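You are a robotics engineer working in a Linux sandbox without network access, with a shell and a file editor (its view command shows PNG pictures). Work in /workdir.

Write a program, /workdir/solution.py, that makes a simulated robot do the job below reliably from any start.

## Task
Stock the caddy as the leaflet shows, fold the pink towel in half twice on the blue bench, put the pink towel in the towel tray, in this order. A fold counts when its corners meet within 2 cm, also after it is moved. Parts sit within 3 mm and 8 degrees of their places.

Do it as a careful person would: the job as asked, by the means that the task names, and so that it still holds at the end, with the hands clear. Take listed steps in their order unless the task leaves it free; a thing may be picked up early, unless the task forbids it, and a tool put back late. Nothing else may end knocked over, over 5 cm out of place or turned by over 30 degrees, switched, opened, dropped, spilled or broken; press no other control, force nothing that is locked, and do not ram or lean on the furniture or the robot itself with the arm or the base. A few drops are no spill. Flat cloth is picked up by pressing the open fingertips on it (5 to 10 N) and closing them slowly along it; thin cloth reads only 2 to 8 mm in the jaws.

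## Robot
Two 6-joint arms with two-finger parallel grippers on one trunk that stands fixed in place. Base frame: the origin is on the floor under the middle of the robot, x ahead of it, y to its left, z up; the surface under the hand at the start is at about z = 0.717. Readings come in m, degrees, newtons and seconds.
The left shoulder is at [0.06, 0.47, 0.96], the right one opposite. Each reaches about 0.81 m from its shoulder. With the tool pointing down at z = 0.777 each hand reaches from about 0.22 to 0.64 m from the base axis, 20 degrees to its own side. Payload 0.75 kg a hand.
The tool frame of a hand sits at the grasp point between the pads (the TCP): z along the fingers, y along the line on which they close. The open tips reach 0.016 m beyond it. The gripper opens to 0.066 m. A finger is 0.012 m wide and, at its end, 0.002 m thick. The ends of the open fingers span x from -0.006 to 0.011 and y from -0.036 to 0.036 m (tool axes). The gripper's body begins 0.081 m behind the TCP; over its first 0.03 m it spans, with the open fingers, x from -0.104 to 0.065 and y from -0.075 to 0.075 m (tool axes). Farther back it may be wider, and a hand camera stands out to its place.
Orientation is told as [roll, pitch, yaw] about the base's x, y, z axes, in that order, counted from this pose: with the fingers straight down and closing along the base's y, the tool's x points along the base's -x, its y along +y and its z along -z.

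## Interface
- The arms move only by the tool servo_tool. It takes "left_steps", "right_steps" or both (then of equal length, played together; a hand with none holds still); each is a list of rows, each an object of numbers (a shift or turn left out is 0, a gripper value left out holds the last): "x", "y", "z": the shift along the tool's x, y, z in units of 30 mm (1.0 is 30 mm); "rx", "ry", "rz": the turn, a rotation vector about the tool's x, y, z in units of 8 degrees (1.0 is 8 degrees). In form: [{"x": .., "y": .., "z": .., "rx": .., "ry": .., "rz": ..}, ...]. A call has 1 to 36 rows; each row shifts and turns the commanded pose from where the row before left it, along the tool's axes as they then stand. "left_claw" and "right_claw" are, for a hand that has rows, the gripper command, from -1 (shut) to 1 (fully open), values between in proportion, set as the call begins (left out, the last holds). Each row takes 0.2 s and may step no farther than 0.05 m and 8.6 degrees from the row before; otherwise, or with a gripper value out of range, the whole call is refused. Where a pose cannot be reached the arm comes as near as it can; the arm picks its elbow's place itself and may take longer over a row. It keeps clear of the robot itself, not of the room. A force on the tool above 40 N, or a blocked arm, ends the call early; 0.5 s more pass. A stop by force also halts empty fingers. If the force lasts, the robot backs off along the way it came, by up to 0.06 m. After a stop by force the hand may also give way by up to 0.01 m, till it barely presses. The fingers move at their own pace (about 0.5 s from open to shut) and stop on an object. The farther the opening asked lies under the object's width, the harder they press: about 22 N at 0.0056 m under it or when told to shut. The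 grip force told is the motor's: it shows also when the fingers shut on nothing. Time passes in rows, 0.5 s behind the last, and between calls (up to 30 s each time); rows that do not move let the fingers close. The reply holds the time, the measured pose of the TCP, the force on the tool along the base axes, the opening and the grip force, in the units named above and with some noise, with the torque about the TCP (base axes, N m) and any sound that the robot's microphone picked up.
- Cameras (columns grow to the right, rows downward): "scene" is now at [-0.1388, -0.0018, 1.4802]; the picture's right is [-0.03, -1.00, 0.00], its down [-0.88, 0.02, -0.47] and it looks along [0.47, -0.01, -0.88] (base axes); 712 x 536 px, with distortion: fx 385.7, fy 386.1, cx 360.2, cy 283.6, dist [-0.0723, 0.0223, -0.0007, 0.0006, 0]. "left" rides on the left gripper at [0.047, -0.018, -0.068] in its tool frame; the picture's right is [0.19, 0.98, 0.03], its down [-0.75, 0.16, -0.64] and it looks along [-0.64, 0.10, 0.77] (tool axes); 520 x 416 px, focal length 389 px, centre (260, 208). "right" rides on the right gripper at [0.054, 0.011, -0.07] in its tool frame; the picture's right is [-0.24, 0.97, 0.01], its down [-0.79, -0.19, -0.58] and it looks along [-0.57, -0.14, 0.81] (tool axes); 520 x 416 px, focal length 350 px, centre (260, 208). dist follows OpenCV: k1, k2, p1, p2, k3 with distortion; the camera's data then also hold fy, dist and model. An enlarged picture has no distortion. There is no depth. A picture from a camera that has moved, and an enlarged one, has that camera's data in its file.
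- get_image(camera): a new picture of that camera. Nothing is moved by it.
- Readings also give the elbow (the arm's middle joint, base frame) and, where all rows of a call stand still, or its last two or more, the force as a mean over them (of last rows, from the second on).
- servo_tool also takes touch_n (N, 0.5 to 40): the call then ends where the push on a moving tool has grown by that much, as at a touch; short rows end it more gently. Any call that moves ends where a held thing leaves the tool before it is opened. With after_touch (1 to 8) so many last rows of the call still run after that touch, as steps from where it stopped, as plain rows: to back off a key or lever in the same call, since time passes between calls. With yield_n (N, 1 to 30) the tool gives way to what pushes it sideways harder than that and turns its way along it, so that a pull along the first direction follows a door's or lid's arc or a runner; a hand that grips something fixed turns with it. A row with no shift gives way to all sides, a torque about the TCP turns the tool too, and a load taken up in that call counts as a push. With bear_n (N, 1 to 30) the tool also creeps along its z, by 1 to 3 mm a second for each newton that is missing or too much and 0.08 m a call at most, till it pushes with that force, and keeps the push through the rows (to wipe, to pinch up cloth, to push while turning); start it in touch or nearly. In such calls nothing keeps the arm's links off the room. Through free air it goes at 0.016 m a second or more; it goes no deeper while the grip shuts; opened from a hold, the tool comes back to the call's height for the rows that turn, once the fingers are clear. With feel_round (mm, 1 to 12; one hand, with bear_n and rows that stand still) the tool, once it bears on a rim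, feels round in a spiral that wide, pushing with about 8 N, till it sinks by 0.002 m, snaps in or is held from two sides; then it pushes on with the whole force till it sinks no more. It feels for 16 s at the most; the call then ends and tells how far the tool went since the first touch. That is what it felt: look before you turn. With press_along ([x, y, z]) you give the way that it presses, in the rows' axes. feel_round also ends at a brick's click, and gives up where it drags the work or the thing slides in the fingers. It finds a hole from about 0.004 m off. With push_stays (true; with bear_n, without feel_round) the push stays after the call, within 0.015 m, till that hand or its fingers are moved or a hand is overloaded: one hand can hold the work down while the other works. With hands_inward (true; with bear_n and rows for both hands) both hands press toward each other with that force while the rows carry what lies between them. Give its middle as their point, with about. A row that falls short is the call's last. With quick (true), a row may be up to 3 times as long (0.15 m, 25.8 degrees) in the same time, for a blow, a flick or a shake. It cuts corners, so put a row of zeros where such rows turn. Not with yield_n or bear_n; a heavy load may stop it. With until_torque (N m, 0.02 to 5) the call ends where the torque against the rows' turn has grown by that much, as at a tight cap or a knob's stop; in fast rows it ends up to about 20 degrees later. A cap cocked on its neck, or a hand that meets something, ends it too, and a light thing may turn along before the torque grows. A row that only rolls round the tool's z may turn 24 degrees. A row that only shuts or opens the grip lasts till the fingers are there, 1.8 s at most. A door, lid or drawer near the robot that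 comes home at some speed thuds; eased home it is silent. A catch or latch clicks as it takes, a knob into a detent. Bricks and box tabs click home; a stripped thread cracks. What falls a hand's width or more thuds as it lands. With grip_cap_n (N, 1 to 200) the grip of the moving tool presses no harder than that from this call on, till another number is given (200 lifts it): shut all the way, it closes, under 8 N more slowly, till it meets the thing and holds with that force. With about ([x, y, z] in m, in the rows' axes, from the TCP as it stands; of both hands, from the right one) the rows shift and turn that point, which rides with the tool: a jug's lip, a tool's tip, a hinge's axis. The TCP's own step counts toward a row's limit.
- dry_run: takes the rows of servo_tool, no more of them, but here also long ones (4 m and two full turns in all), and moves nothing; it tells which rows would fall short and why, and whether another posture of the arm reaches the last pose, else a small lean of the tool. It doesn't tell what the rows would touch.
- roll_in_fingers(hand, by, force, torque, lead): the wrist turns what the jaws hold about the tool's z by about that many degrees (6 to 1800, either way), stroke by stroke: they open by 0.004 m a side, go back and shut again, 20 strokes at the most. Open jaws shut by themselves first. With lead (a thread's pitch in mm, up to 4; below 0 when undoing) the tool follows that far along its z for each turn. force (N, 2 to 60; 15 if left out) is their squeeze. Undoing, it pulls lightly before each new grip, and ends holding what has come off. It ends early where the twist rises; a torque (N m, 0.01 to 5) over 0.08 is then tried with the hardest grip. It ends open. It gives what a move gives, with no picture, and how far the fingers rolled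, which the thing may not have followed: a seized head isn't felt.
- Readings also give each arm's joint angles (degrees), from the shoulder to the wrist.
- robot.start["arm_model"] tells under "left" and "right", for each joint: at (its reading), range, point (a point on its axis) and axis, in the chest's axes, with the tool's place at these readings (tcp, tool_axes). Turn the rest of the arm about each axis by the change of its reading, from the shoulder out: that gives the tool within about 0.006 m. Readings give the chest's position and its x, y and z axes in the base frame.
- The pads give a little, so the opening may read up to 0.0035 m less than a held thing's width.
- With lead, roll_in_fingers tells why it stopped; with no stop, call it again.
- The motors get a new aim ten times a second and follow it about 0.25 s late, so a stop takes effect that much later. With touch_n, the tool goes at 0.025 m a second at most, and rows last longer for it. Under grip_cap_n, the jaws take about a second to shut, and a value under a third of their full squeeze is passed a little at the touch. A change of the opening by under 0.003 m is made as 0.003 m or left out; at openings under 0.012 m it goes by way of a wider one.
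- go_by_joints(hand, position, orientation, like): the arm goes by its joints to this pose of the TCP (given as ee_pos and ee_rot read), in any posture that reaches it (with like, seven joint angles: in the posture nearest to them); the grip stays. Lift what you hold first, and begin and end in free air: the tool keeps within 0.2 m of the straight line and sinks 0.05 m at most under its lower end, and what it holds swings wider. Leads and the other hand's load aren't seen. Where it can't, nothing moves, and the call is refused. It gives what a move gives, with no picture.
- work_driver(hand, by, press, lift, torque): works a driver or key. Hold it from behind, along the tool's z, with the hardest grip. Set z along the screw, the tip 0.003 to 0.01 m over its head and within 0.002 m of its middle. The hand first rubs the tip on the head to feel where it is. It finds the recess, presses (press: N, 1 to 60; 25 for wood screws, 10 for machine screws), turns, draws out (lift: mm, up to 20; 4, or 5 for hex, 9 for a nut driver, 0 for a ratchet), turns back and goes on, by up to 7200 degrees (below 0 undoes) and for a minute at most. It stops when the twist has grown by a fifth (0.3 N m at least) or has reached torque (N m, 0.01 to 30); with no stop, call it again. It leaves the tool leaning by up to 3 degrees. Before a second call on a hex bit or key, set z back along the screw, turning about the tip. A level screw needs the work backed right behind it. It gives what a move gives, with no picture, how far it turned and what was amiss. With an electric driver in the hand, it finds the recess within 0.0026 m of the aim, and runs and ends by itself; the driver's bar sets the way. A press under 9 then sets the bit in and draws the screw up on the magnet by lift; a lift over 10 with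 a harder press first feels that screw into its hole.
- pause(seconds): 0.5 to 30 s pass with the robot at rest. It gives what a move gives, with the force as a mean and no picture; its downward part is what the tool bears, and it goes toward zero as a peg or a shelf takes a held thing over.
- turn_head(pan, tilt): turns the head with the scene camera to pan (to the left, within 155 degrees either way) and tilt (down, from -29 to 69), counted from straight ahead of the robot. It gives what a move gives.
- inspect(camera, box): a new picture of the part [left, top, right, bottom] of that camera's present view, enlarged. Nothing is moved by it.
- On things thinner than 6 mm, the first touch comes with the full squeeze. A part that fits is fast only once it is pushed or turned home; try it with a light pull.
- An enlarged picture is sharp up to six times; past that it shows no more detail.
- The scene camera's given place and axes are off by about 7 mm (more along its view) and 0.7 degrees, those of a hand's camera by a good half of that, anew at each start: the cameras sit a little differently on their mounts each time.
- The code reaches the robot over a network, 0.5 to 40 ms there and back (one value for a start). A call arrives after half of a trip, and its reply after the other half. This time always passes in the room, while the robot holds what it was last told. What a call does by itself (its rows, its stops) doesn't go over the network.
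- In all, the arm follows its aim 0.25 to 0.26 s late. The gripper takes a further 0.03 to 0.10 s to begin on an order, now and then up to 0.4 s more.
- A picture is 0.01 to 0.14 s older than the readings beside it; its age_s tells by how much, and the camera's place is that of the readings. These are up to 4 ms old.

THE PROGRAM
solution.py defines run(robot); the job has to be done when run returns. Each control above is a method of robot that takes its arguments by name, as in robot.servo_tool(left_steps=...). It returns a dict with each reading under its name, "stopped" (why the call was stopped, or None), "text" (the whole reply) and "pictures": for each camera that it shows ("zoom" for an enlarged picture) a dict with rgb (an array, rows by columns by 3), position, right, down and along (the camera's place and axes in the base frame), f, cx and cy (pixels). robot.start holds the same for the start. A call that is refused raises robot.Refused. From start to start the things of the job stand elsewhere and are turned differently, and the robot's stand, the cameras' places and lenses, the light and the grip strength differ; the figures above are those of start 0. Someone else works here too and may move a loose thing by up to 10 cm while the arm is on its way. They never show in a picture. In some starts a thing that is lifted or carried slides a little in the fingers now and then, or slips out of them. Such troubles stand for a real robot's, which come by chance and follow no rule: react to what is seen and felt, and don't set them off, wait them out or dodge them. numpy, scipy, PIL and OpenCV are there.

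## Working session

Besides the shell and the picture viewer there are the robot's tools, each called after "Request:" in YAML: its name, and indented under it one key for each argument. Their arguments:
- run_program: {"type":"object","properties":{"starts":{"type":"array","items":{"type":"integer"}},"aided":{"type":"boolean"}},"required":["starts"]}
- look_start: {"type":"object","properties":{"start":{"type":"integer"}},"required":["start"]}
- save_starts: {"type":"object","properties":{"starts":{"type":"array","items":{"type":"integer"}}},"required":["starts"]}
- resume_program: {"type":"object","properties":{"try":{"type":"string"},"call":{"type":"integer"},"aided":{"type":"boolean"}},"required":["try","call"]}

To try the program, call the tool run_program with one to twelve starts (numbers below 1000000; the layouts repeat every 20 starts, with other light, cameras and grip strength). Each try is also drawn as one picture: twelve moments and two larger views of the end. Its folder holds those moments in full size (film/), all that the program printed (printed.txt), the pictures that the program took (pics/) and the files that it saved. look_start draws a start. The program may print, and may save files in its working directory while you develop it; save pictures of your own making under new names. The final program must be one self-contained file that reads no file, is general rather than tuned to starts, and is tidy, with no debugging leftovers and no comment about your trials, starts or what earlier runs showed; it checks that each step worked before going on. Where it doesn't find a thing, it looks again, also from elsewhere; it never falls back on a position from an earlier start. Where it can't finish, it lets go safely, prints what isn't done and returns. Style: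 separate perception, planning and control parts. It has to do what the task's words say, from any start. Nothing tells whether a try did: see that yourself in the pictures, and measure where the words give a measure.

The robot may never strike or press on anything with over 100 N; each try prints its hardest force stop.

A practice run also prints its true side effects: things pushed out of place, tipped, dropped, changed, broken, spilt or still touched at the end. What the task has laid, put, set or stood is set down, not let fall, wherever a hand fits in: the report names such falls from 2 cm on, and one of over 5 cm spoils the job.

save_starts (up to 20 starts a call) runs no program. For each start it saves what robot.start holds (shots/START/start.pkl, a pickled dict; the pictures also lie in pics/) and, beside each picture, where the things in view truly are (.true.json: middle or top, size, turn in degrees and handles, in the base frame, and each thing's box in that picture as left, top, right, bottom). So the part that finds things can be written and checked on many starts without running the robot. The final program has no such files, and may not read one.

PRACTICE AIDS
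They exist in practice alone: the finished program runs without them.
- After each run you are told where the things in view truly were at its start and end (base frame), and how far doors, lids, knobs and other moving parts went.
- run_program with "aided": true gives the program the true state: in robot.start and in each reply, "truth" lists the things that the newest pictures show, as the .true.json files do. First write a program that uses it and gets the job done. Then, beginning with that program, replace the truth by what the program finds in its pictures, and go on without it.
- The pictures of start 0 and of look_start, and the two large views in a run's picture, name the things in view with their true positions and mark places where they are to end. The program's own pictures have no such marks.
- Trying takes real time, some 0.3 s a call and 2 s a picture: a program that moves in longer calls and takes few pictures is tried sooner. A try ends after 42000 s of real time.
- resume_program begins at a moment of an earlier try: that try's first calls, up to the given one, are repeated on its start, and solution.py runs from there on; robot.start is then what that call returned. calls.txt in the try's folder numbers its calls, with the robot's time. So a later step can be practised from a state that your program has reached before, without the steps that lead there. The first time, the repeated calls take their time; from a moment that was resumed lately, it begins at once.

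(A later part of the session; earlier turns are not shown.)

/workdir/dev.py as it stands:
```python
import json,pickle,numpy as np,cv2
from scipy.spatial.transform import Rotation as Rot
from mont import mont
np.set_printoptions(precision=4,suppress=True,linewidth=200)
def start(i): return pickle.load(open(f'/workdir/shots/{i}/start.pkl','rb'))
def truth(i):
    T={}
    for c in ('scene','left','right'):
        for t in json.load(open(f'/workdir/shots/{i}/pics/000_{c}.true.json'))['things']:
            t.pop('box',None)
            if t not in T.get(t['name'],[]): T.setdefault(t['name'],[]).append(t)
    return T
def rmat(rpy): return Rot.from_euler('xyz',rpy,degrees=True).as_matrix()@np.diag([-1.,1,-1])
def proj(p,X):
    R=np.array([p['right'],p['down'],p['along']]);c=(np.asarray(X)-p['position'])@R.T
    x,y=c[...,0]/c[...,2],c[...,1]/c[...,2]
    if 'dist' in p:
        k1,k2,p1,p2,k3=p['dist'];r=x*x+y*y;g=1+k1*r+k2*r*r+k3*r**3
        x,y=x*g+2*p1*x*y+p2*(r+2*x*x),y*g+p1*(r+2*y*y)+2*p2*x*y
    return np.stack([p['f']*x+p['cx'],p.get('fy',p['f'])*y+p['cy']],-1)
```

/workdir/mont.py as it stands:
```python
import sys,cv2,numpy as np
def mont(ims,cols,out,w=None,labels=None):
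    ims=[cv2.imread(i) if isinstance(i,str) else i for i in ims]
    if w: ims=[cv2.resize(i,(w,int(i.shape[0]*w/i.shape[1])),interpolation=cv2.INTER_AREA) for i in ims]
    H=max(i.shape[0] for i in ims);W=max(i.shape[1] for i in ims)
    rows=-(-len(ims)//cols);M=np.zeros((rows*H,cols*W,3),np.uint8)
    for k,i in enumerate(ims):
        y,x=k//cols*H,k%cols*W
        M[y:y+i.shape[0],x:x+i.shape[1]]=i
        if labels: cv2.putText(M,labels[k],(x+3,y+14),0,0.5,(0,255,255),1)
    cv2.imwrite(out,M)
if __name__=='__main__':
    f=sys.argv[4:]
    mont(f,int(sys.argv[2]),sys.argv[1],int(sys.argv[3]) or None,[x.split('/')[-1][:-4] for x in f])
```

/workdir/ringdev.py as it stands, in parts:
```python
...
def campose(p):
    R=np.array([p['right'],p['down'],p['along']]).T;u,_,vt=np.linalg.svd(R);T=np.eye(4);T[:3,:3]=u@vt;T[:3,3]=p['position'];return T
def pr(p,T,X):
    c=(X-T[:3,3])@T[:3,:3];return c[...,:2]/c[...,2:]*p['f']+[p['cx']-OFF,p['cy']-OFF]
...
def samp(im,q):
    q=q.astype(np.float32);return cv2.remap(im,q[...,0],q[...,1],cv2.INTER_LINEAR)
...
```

View /workdir/tmp/a.png

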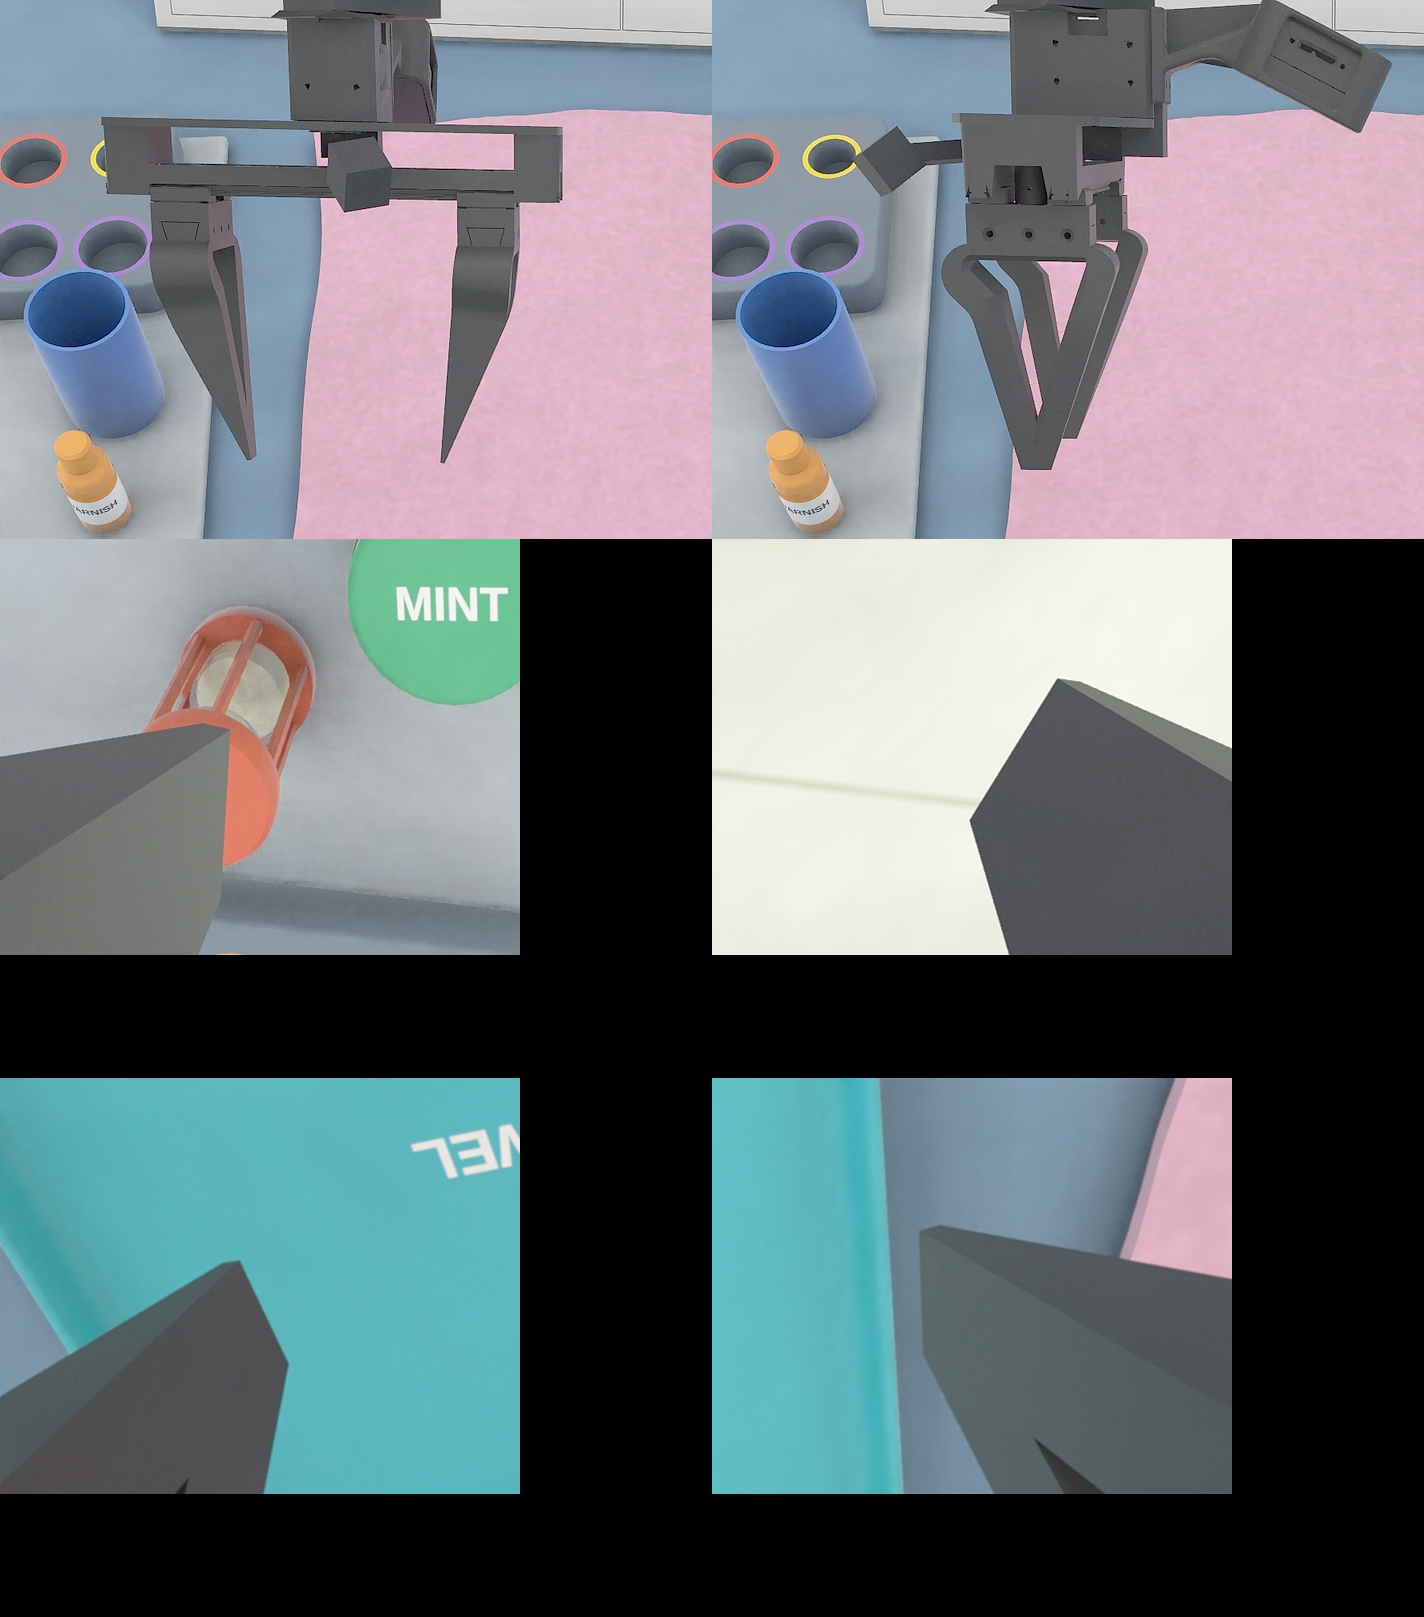

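View /workdir/tmp/b.png

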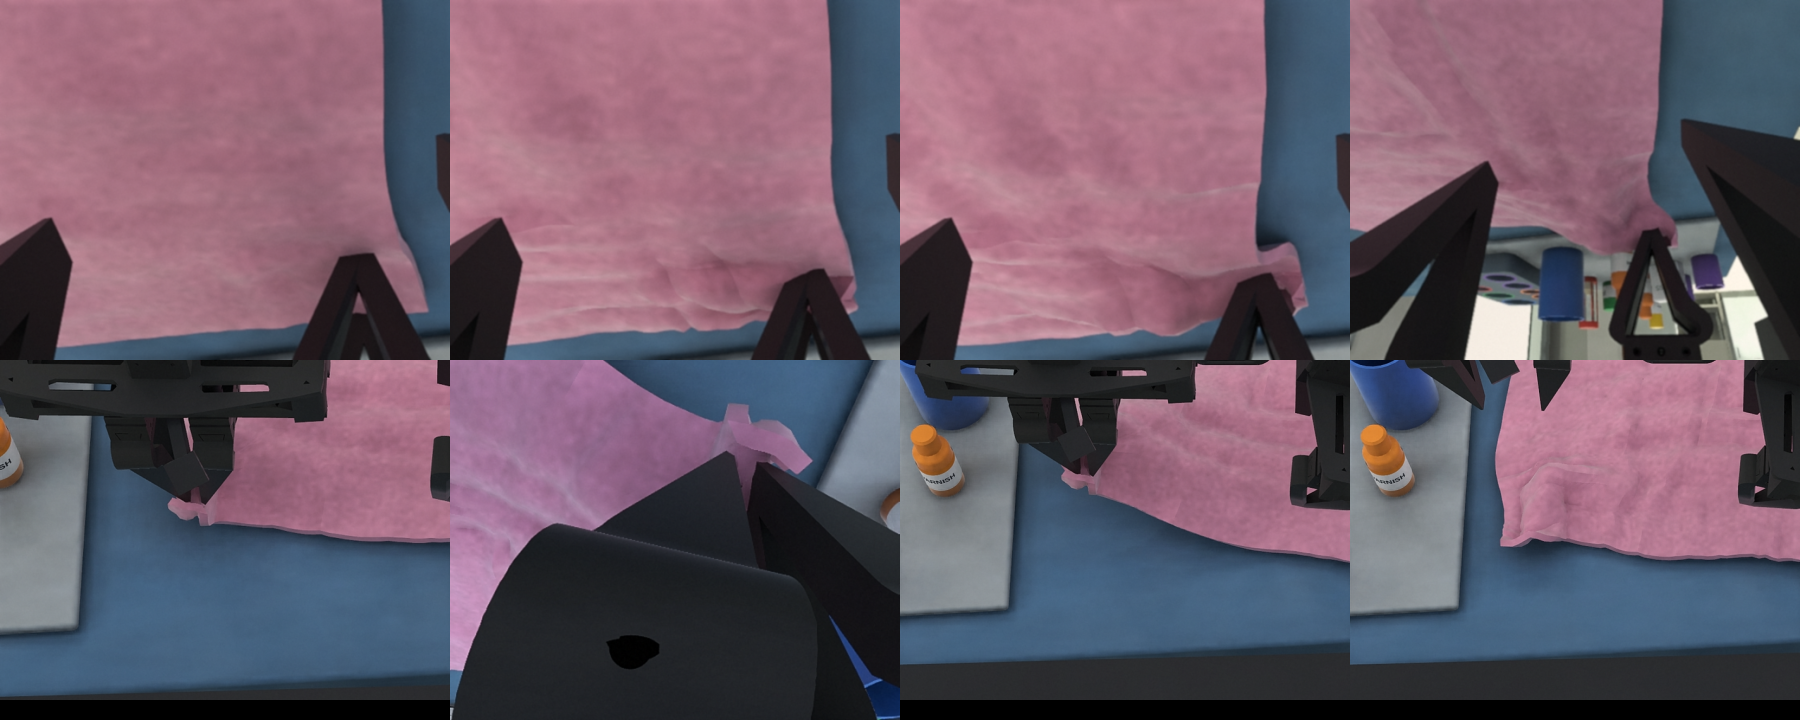

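```bash
cd /workdir; mkdir -p src
cat > src/10_geometry.py <<'E'
# ======================================================================
# Geometry and kinematics
# ======================================================================

UP = np.array([0.0, 0.0, 1.0])
FINGERS_DOWN = np.diag([-1.0, 1.0, -1.0])


def unit(v):
    v = np.asarray(v, float)
    return v / np.maximum(np.linalg.norm(v, axis=-1, keepdims=True), 1e-12)


def wrap(angle, period=2 * np.pi):
    return (angle + period / 2) % period - period / 2


def heading(angle):
    return np.array([np.cos(angle), np.sin(angle), 0.0])


def bearing(v):
    return float(np.arctan2(v[1], v[0]))


def flat_distance(a, b):
    return float(np.hypot(a[0] - b[0], a[1] - b[1]))


def turn(rotvec):
    return cv2.Rodrigues(np.asarray(rotvec, float))[0]


def rotvec(rotation):
    return Rotation.from_matrix(rotation).as_rotvec()


def pose(position, rotation=np.eye(3)):
    T = np.eye(4)
    T[:3, :3], T[:3, 3] = rotation, position
    return T


def twist(six):
    return pose(six[:3], turn(six[3:6]))


def inverse(T):
    return pose(-T[:3, :3].T @ T[:3, 3], T[:3, :3].T)


def apply(T, points):
    return np.asarray(points, float) @ T[:3, :3].T + T[:3, 3]


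def shifted(T, by):
    return pose(T[:3, 3] + by, T[:3, :3])


def between(A, B, share):
    swing = rotvec(A[:3, :3].T @ B[:3, :3])
    return pose(A[:3, 3] + share * (B[:3, 3] - A[:3, 3]), A[:3, :3] @ turn(share * swing))


def hand_rotation(yaw, lean=0.0):
    """Fingers down, turned by yaw, their tips leaning ahead about the closing line."""
    return turn(UP * yaw) @ turn([0.0, -lean, 0.0]) @ FINGERS_DOWN


def circle(count):
    a = np.arange(count) * 2 * np.pi / count
    return np.stack([np.cos(a), np.sin(a), 0 * a], -1)


class Chain:
    """The six joints of one arm, from the robot's own arm model."""

    def __init__(self, model, chest):
        self.used = [i for i, axis in enumerate(model["axis"]) if np.any(axis)]
        self.axes = unit(np.array(model["axis"])[self.used]) @ chest[:3, :3].T
        self.points = apply(chest, np.array(model["point"])[self.used])
        self.home = np.radians(model["at"])[self.used]
        self.limits = np.radians(model["range"])[self.used]
        tool = Rotation.from_matrix(np.array(model["tool_axes"]).T).as_matrix()
        self.tool = chest @ pose(model["tcp"], tool)
        self.shoulder = self.points[1]
        self.wrist_in_tool = apply(inverse(self.tool), self.points[4])
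        self.stretch = (np.linalg.norm(self.points[2] - self.points[1])
                        + np.linalg.norm(self.points[4] - self.points[2]))

    def forward(self, q, jacobian=False):
        R, p = np.eye(3), np.zeros(3)
        axes, points = [], []
        for axis, point, angle in zip(self.axes, self.points, q - self.home):
            axes.append(R @ axis)
            points.append(R @ point + p)
            R = R @ turn(axis * angle)
            p = points[-1] - R @ point
        T = pose(p, R) @ self.tool
        if not jacobian:
            return T
        return T, np.vstack([np.cross(axes, T[:3, 3] - np.array(points)).T, np.array(axes).T])

    def solve(self, T, seed):
        q = np.array(seed, float)
        for _ in range(60):
            now, J = self.forward(q, True)
            error = np.r_[T[:3, 3] - now[:3, 3], rotvec(T[:3, :3] @ now[:3, :3].T)]
            if np.abs(error).max() < 2e-6:
                break
            step = np.linalg.solve(J.T @ J + 1e-6 * np.eye(6), J.T @ error)
            q += step * min(1.0, 0.3 / np.abs(step).max())
        return q

    def spare_reach(self, T):
        """How much farther the wrist could be from the shoulder at this tool pose."""
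        return self.stretch - np.linalg.norm(apply(T, self.wrist_in_tool) - self.shoulder)


E
cat > src/00_head.py <<'E'
"""Stock the hygiene caddy, fold the pink towel twice and lay it in the towel tray."""

from dataclasses import dataclass

import cv2
import numpy as np
from scipy import ndimage
from scipy.optimize import least_squares
from scipy.spatial.transform import Rotation


E
cat > lib.py <<'E'
import glob
for _f in sorted(glob.glob('/workdir/src/*.py')): exec(compile(open(_f).read(),_f,'exec'))
from dev import start,truth,rmat,mont,pickle,json
E
python3 - <<'E'
from lib import *
L=pickle.load(open('runs/005_start0/log.pkl','rb'))
ch=Chain(L['start']['arm_model']['left'],pose([0,0,.96]))
M=[m for m in L['moves'] if m[0]=='left'][4:40];pq=None
for h,p,R,s in M:
    q0=np.radians(s['left_joint angles'])[ch.used]
    q=np.degrees(ch.solve(pose(s['left_ee_pos'],rmat(s['left_ee_rot'])),q0));c=np.degrees(ch.solve(pose(p,R),q0))
    if pq is not None: print(' | '.join(f'{c[j]-pc[j]:5.2f} {q[j]-pq[j]:5.2f} {c[j]-q[j]:5.2f}' for j in range(5)))
    pq,pc=q,c
E
```

```text
 0.13  0.03  0.23 |  0.09  0.29 -0.11 | -0.48 -0.91 -0.05 | -0.45 -0.47 -0.42 |  0.08  0.21 -0.05
 0.10  0.11  0.21 | -0.20  0.05 -0.36 |  0.43 -0.07  0.45 |  0.03 -0.11 -0.28 | -0.13  0.04 -0.23
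-0.01  0.06  0.14 | -0.25 -0.05 -0.56 |  0.49  0.53  0.41 |  0.14  0.03 -0.17 | -0.17 -0.37 -0.03
-0.08  0.09 -0.02 | -0.20  0.03 -0.79 | -0.03  0.07  0.31 |  0.11 -0.05 -0.01 |  0.20  0.11  0.06
-0.16 -0.07 -0.12 | -0.23  0.00 -1.01 | -0.11  0.04  0.16 |  0.16  0.04  0.11 |  0.09  0.46 -0.31
-0.10  0.04 -0.26 | -0.22 -0.05 -1.18 | -0.15  0.09 -0.09 |  0.12  0.27 -0.04 | -0.38 -0.31 -0.38
-0.14  0.00 -0.40 | -0.16 -0.11 -1.23 | -0.25 -0.04 -0.29 | -0.15 -0.12 -0.06 | -0.07 -0.23 -0.23
-0.14 -0.06 -0.48 | -0.05 -0.17 -1.11 | -0.21 -0.22 -0.28 | -0.03 -0.09 -0.00 |  0.16  0.10 -0.17
 0.40 -0.06 -0.03 |  1.67  0.18  0.38 |  0.61  0.13  0.20 |  0.06  0.27 -0.21 | -0.53 -0.58 -0.12
-0.03  0.05 -0.10 |  0.39  0.31  0.47 |  0.19  0.38  0.02 | -0.21 -0.05 -0.37 | -0.12 -0.47  0.23
-0.07  0.00 -0.17 |  0.08  0.21  0.34 | -0.18  0.03 -0.19 | -0.16 -0.07 -0.46 |  0.34  0.30  0.27
-0.08 -0.01 -0.24 | -0.13  0.15  0.05 | -0.21 -0.02 -0.38 | -0.09 -0.32 -0.23 |  0.05  0.36 -0.03
-0.07  0.01 -0.32 | -0.28  0.00 -0.22 | -0.20 -0.51 -0.07 |  0.23 -0.01  0.01 | -0.31  0.09 -0.44
-0.08 -0.15 -0.25 | -0.28 -0.00 -0.50 |  0.32 -0.02  0.27 |  0.24  0.40 -0.14 | -0.40 -0.59 -0.24
 0.07  0.01 -0.19 | -0.28  0.02 -0.80 |  0.33  0.23  0.37 | -0.16 -0.30 -0.00 |  0.19 -0.07  0.02
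 0.06 -0.02 -0.11 | -0.30 -0.02 -1.08 |  0.10  0.29  0.18 |  0.14  0.01  0.13 |  0.27  0.14  0.16
 0.08  0.01 -0.05 | -0.27 -0.21 -1.14 | -0.20  0.06 -0.09 |  0.13  0.01  0.25 |  0.13  0.56 -0.27
15.24 14.87  0.32 | -18.28 -18.75 -0.68 | 29.62 28.89  0.65 | -0.11  0.15 -0.02 | -10.59 -10.68 -0.19
 0.32  0.41  0.23 | -0.68 -0.60 -0.77 |  0.64  0.70  0.58 | -0.02 -0.22  0.18 | -0.18  0.00 -0.36
-0.09 -0.03  0.17 | -0.08 -0.13 -0.71 | -0.05  0.07  0.46 |  0.20  0.09  0.29 | -0.19 -0.21 -0.34
-0.06  0.00  0.11 |  0.05  0.00 -0.66 | -0.12  0.00  0.34 |  0.11  0.00  0.41 |  0.02  0.00 -0.32
-0.06  0.06 -0.00 |  0.05 -0.02 -0.59 | -0.12 -0.05  0.27 |  0.11  0.05  0.47 |  0.02 -0.07 -0.23
-0.12 -0.02 -0.10 |  0.07 -0.04 -0.49 | -0.07  0.06  0.14 |  0.07  0.05  0.49 |  0.09 -0.15  0.01
-0.09  0.03 -0.22 |  0.11  0.06 -0.44 | -0.13 -0.06  0.06 |  0.02  0.07  0.44 |  0.25  0.09  0.17
-0.12  0.00 -0.34 |  0.05 -0.00 -0.39 | -0.07  0.00 -0.01 | -0.05  0.13  0.27 |  0.16  0.17  0.16
-0.12 -0.05 -0.42 |  0.05  0.01 -0.35 | -0.07 -0.02 -0.07 | -0.18 -0.00  0.09 | -0.02  0.00  0.14
 0.34 -0.04 -0.04 |  1.02  0.27  0.40 |  0.33  0.00  0.26 | -0.27 -0.37  0.20 | -1.11 -0.57 -0.40
-0.04  0.03 -0.11 |  0.41  0.09  0.72 |  0.25  0.50  0.02 |  0.20  0.09  0.31 | -0.40 -0.86  0.05
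-0.07 -0.03 -0.16 |  0.32  0.49  0.55 | -0.24  0.01 -0.23 |  0.10 -0.01  0.41 |  0.45  0.09  0.42
-0.04  0.00 -0.20 | -0.18 -0.03  0.40 | -0.24 -0.01 -0.46 |  0.11  0.04  0.48 |  0.37  0.48  0.31
-0.05  0.04 -0.29 | -0.15  0.04  0.21 | -0.23 -0.26 -0.43 |  0.08  0.35  0.21 | -0.11  0.29 -0.10
-0.09 -0.03 -0.35 | -0.19 -0.05  0.07 |  0.03  0.05 -0.45 | -0.27 -0.44  0.37 | -0.41 -0.38 -0.13
-0.06 -0.02 -0.39 | -0.14  0.02 -0.09 | -0.02 -0.03 -0.44 |  0.16  0.11  0.42 | -0.03 -0.04 -0.12
-0.04  0.01 -0.43 | -0.16  0.02 -0.27 |  0.01 -0.03 -0.40 |  0.05 -0.00  0.46 |  0.01  0.01 -0.12
-0.04  0.02 -0.50 | -0.18 -0.01 -0.44 |  0.04  0.01 -0.37 |  0.05  0.00  0.51 |  0.00 -0.00 -0.11
```

```bash
cd /workdir; cat src/00_head.py src/10_geometry.py > solution.py; cat >> solution.py <<'E'
import pickle
def run(robot):
    s=robot.start;ch=Chain(s['arm_model']['left'],pose([0,0,.96]))
    rd=lambda s:pose(s['left_ee_pos'],Rotation.from_euler('xyz',s['left_ee_rot'],degrees=True).as_matrix()@FINGERS_DOWN)
    cmd=[rd(s)];log=[]
    def send(P):
        rows=[]
        for T in P:
            D=inverse(cmd[0])@T;v=np.r_[D[:3,3]/.03,np.degrees(rotvec(D[:3,:3]))/8];cmd[0]=T
            rows.append(dict(zip(['x','y','z','rx','ry','rz'],map(float,v))))
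        return robot.servo_tool(left_steps=rows)
    T=pose([.55,.33,.86],hand_rotation(0,.2));A=cmd[0]
    send([between(A,T,k/15) for k in range(1,16)]+[T]*5);q0=ch.solve(T,ch.home)
    for mask,step,n in(([1,1,1,1,1,1],.12,14),([0,0,0,1,1,0],.1,12)):
        q=ch.solve(cmd[0],q0)
        for sg in [1]*n+[-1]*n:
            q=q+np.radians(step*sg*np.array(mask));T=ch.forward(q)
            a=send([T]);b=robot.pause(seconds=.5);c=robot.pause(seconds=1)
            log.append([np.degrees(q-q0)]+[np.degrees(ch.solve(rd(r),q)-q0) for r in(a,b,c)]+[np.array(c['left_joint angles'])[ch.used]-np.degrees(q0)])
    pickle.dump(np.array(log),open('log.pkl','wb'))
E
```

```text
(no output)
```

Request:
run_program:
  starts: [3]
  aided: true

```text
start 3: the program ran to its end; ended at 175 s after 157 calls; force stops 0; side effects: none; picture: runs/006_start3/film.png
truly, at the start (base frame, m): mouthwash beaker middle [0.449, 0.209, 0.762], turned -92.0 degrees; polish tub middle [0.454, 0.369, 0.746], turned -102.0 degrees; brushing timer middle [0.441, 0.284, 0.761], turned -85.0 degrees; microbrush tube middle [0.307, 0.36, 0.758], turned -91.0 degrees; mixing pot middle [0.312, 0.407, 0.743], turned 78.0 degrees; mixing pot middle [0.326, 0.27, 0.743], turned -132.0 degrees; varnish bottle middle [0.36, 0.401, 0.756], turned 126.0 degrees; varnish bottle middle [0.383, 0.212, 0.756], turned -92.0 degrees; floss dispenser middle [0.35, 0.34, 0.748], turned 95.0 degrees; pink towel middle [0.464, -0.04, 0.719], its own corners [[0.316, 0.125, 0.719], [0.301, -0.177, 0.72], [0.604, -0.198, 0.719], [0.619, 0.104, 0.719]], 100% lying open; blue bench top [0.588, -0.05, 0.716], turned -92.0 degrees; towel tray top [0.455, -0.35, 0.72], turned -104.0 degrees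; hygiene set-up board middle [0.457, 0.291, 0.72], turned -92.0 degrees; hygiene caddy middle [0.563, 0.286, 0.737], turned -92.0 degrees; towel tray middle [0.455, -0.35, 0.727], turned -104.0 degrees
truly, at the end (base frame, m): mouthwash beaker middle [0.449, 0.209, 0.762], turned -92.0 degrees; polish tub middle [0.454, 0.369, 0.746], turned -102.0 degrees; brushing timer middle [0.441, 0.284, 0.761], turned -85.0 degrees; microbrush tube middle [0.307, 0.36, 0.758], turned -91.0 degrees; mixing pot middle [0.312, 0.407, 0.743], turned 78.0 degrees; mixing pot middle [0.326, 0.27, 0.743], turned -132.0 degrees; varnish bottle middle [0.36, 0.401, 0.756], turned 126.0 degrees; varnish bottle middle [0.383, 0.212, 0.756], turned -92.0 degrees; floss dispenser middle [0.35, 0.34, 0.748], turned 95.0 degrees; pink towel middle [0.464, -0.04, 0.719], its own corners [[0.316, 0.125, 0.719], [0.301, -0.177, 0.72], [0.604, -0.198, 0.719], [0.619, 0.104, 0.719]], 100% lying open; blue bench top [0.588, -0.05, 0.716], turned -92.0 degrees; towel tray top [0.455, -0.35, 0.72], turned -104.0 degrees; hygiene caddy middle [0.563, 0.286, 0.737], turned -92.0 degrees; hygiene set-up board middle [0.457, 0.291, 0.72], turned -92.0 degrees; towel tray middle [0.455, -0.35, 0.727], turned -104.0 degrees
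```

```bash
cd /workdir; R=$(ls -d runs/*|tail -1); python3 - $R <<'E'
import sys,pickle,numpy as np,cv2
L=pickle.load(open(sys.argv[1]+'/log.pkl','rb'))
from mont import mont
ims=[]
for j in range(6):
    im=np.full((340,580,3),255,np.uint8)
    for g in np.arange(-.5,2.1,.5): cv2.line(im,(0,int(270-g*130)),(580,int(270-g*130)),(220,220,220))
    for k,c in enumerate([(0,0,0),(0,0,255),(0,180,0),(255,0,0)]):
        p=np.stack([np.arange(len(L))*11+5,270-L[:,k,j]*130],1).astype(int);cv2.polylines(im,[p],False,c,1,cv2.LINE_AA)
    ims.append(im)
mont(ims,2,'tmp/a.png')
E
```

```text
(no output)
```

View /workdir/tmp/a.png

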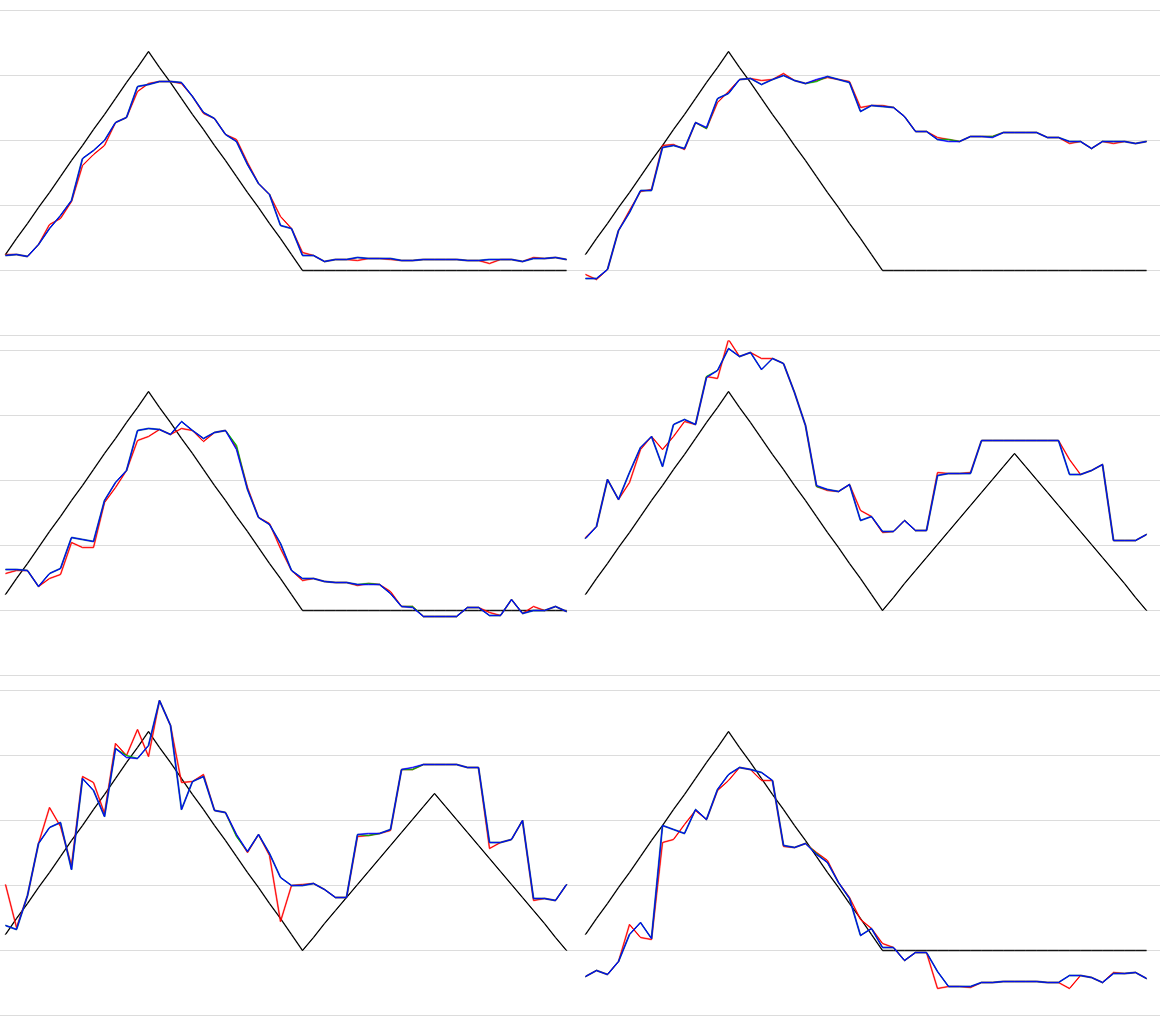

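```bash
cd /workdir
cat > an3.py <<'E'
from lib import *
import ringdev
from ringdev import campose,samp
np.set_printoptions(precision=3,suppress=True,linewidth=200)
out=pickle.load(open('tmp/an1.pkl','rb'))
RP=np.array([[r[1],r[2],0] for r in ringdev.RINGS])
D=[]
for n in out:
    L=pickle.load(open(f'runs/004_start{n}/log.pkl','rb'));s=L['start'];ch=Chain(s['arm_model']['left'],pose([0,0,.96]))
    M0=inverse(pose(s['left_ee_pos'],rmat(s['left_ee_rot'])))@campose(s['pictures']['left'])
    V,C,_=out[n];sc=truth(n)['hygiene caddy'][0]['size'][0]/.23;p=s['pictures']['left']
    Q=[ch.solve(Tr@inverse(M0),np.radians(st['left_joint angles'])[ch.used]) for Tt,Tr,st,tag in V[:21]]
    UV=[ringdev.pr(p,Tt,apply(C,RP*sc)) for Tt,*_ in V[:21]]
    def f(z):
        P=apply(C@twist(np.r_[z[12:15],0,0,z[15]]),RP*sc*(1+z[16]))
        return np.r_[np.ravel([ringdev.pr(p,ch.forward(q+z[:6])@M0@twist(z[6:12]),P)-uv for q,uv in zip(Q,UV)])/.5,z[:6]/[.001,.02,.02,.05,.05,.05],z[6:9]/.004,z[9:12]/.006]
    r=least_squares(f,np.zeros(17),x_scale='jac');print(n,r.fun[:-12].std()*.5,np.degrees(r.x[:6]),r.x[12:])
    M=M0@twist(r.x[6:12])
    ims=[(np.max([l['pic']['rgb'].max(2) for l in L['log'] if l['tag']=='view'],0),np.mean([l['state']['left_finger_gap'] for l in L['log'] if l['tag']=='view']))]
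    ims+=[(l['pic']['rgb'].max(2),l['state']['left_finger_gap']) for l in L['log'] if l['tag']=='claw']
    D.append((p,M,ims))
def lines(g,gap):
    xa,xb,zt,y0,th,fx,fy,nx,ny=g;P=[];Dd=[]
    for s in(-1,1):
        y=gap/2+y0
        for a,b,k in(([xb,s*(y+th),zt],[xb+nx*.03,s*(y+th+ny*.03),zt-.03],-1),([xb,s*y,zt],[xa,s*y,zt],1),([xa,s*y,zt],[xa-fx*.03,s*(y+fy*.03),zt-.03],1)):
            a,b=np.array(a),np.array(b);P.append(a+np.linspace(.12,.88,14)[:,None]*(b-a));Dd.append(np.tile(unit(b-a)*k*s,(14,1)))
    return np.concatenate(P),np.concatenate(Dd)
g=np.array([-.0025,.0075,.015,0,.0015,.38,.1,.38,.47]);Z=np.zeros((3,6))
for span in(22,14,8,4,3):
    obs=[]
    for i,(p,M,ims) in enumerate(D):
        for im,gap in (ims[:1] if span>10 else ims):
            P,d=lines(g,gap);T=twist(Z[i])@M;uv=ringdev.pr(p,T,P);t=unit(ringdev.pr(p,T,P+1e-4*d)-uv);n=t[:,::-1]*[-1,1]
            k=np.arange(-span,span+.01,.25);q=uv[:,None]+n[:,None]*k[None,:,None];F=samp(im.astype(np.float32),q)
            G=ndimage.gaussian_filter1d(F if span<10 else np.minimum(F,110),3,axis=1,order=1);j=G.argmax(1);ok=(G.max(1)>1.5)&(uv[:,0]>3)&(uv[:,0]<516)
            obs.append((i,p,M,gap,uv+n*k[j][:,None],n,ok))
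    def f(z):
        Z=z[9:].reshape(3,6)
        return np.concatenate([((ringdev.pr(p,twist(Z[i])@M,lines(z[:9],gap)[0])-uv)*n).sum(1)[ok] for i,p,M,gap,uv,n,ok in obs]+[(Z/[.0003,.0003,.0003,.001,.001,.05]).ravel(),(z[:9]-g)/([.01]*5+[.3]*4)])
    r=least_squares(f,np.r_[g,Z.ravel()],loss='cauchy',f_scale=span/5,x_scale='jac');g=r.x[:9];Z=r.x[9:].reshape(3,6)
    print(span,len(r.fun),np.median(np.abs(r.fun)),g[:5]*1e3,g[5:])
print(Z[:,:3]*1e3,np.degrees(Z[:,3:]));print([[round(x[1],4) for x in d[2]] for d in D])
E
python3 an3.py
```

```text
0 0.17051211531671084 [-0.     0.218 -0.19  -1.653  0.505 -0.469] [-0.001  0.005 -0.001 -0.003 -0.002]
1 0.1307895543383425 [-0.    -0.095  0.133  2.263 -0.427 -3.009] [-0.003 -0.008 -0.    -0.02  -0.007]
3 0.2169843111428452 [-0.     0.103 -0.028 -4.979 -0.443  2.935] [ 0.004  0.017  0.     0.01  -0.007]
22 264 0.18725555628403912 [-0.482  8.456 15.148 -0.387  3.682] [0.344 0.091 0.188 0.433]
14 264 0.17600825196979253 [-0.603  7.962 15.271 -0.364  3.711] [0.348 0.094 0.229 0.379]
8 1652 0.14740526175125485 [-1.43   8.383 16.437 -0.126  2.07 ] [0.355 0.1   0.201 0.439]
4 1605 0.11842295130832539 [-1.494  8.397 16.565 -0.104  1.822] [0.352 0.098 0.199 0.445]
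3 1592 0.0290598664443497 [-1.497  8.399 16.567 -0.102  1.836] [0.351 0.098 0.199 0.444]
[[-0.602 -0.118  0.052]
 [ 0.294 -0.272 -0.249]
 [-0.032 -0.151  0.833]] [[ 0.115 -0.003 -0.06 ]
 [-0.117  0.003 -0.403]
 [ 0.005  0.    -0.214]]
[[np.float64(0.066), 0.058, 0.05, 0.041, 0.033, 0.025, 0.017], [np.float64(0.066), 0.0581, 0.0499, 0.041, 0.0331, 0.025, 0.017], [np.float64(0.0659), 0.0579, 0.0499, 0.041, 0.033, 0.025, 0.017]]
```

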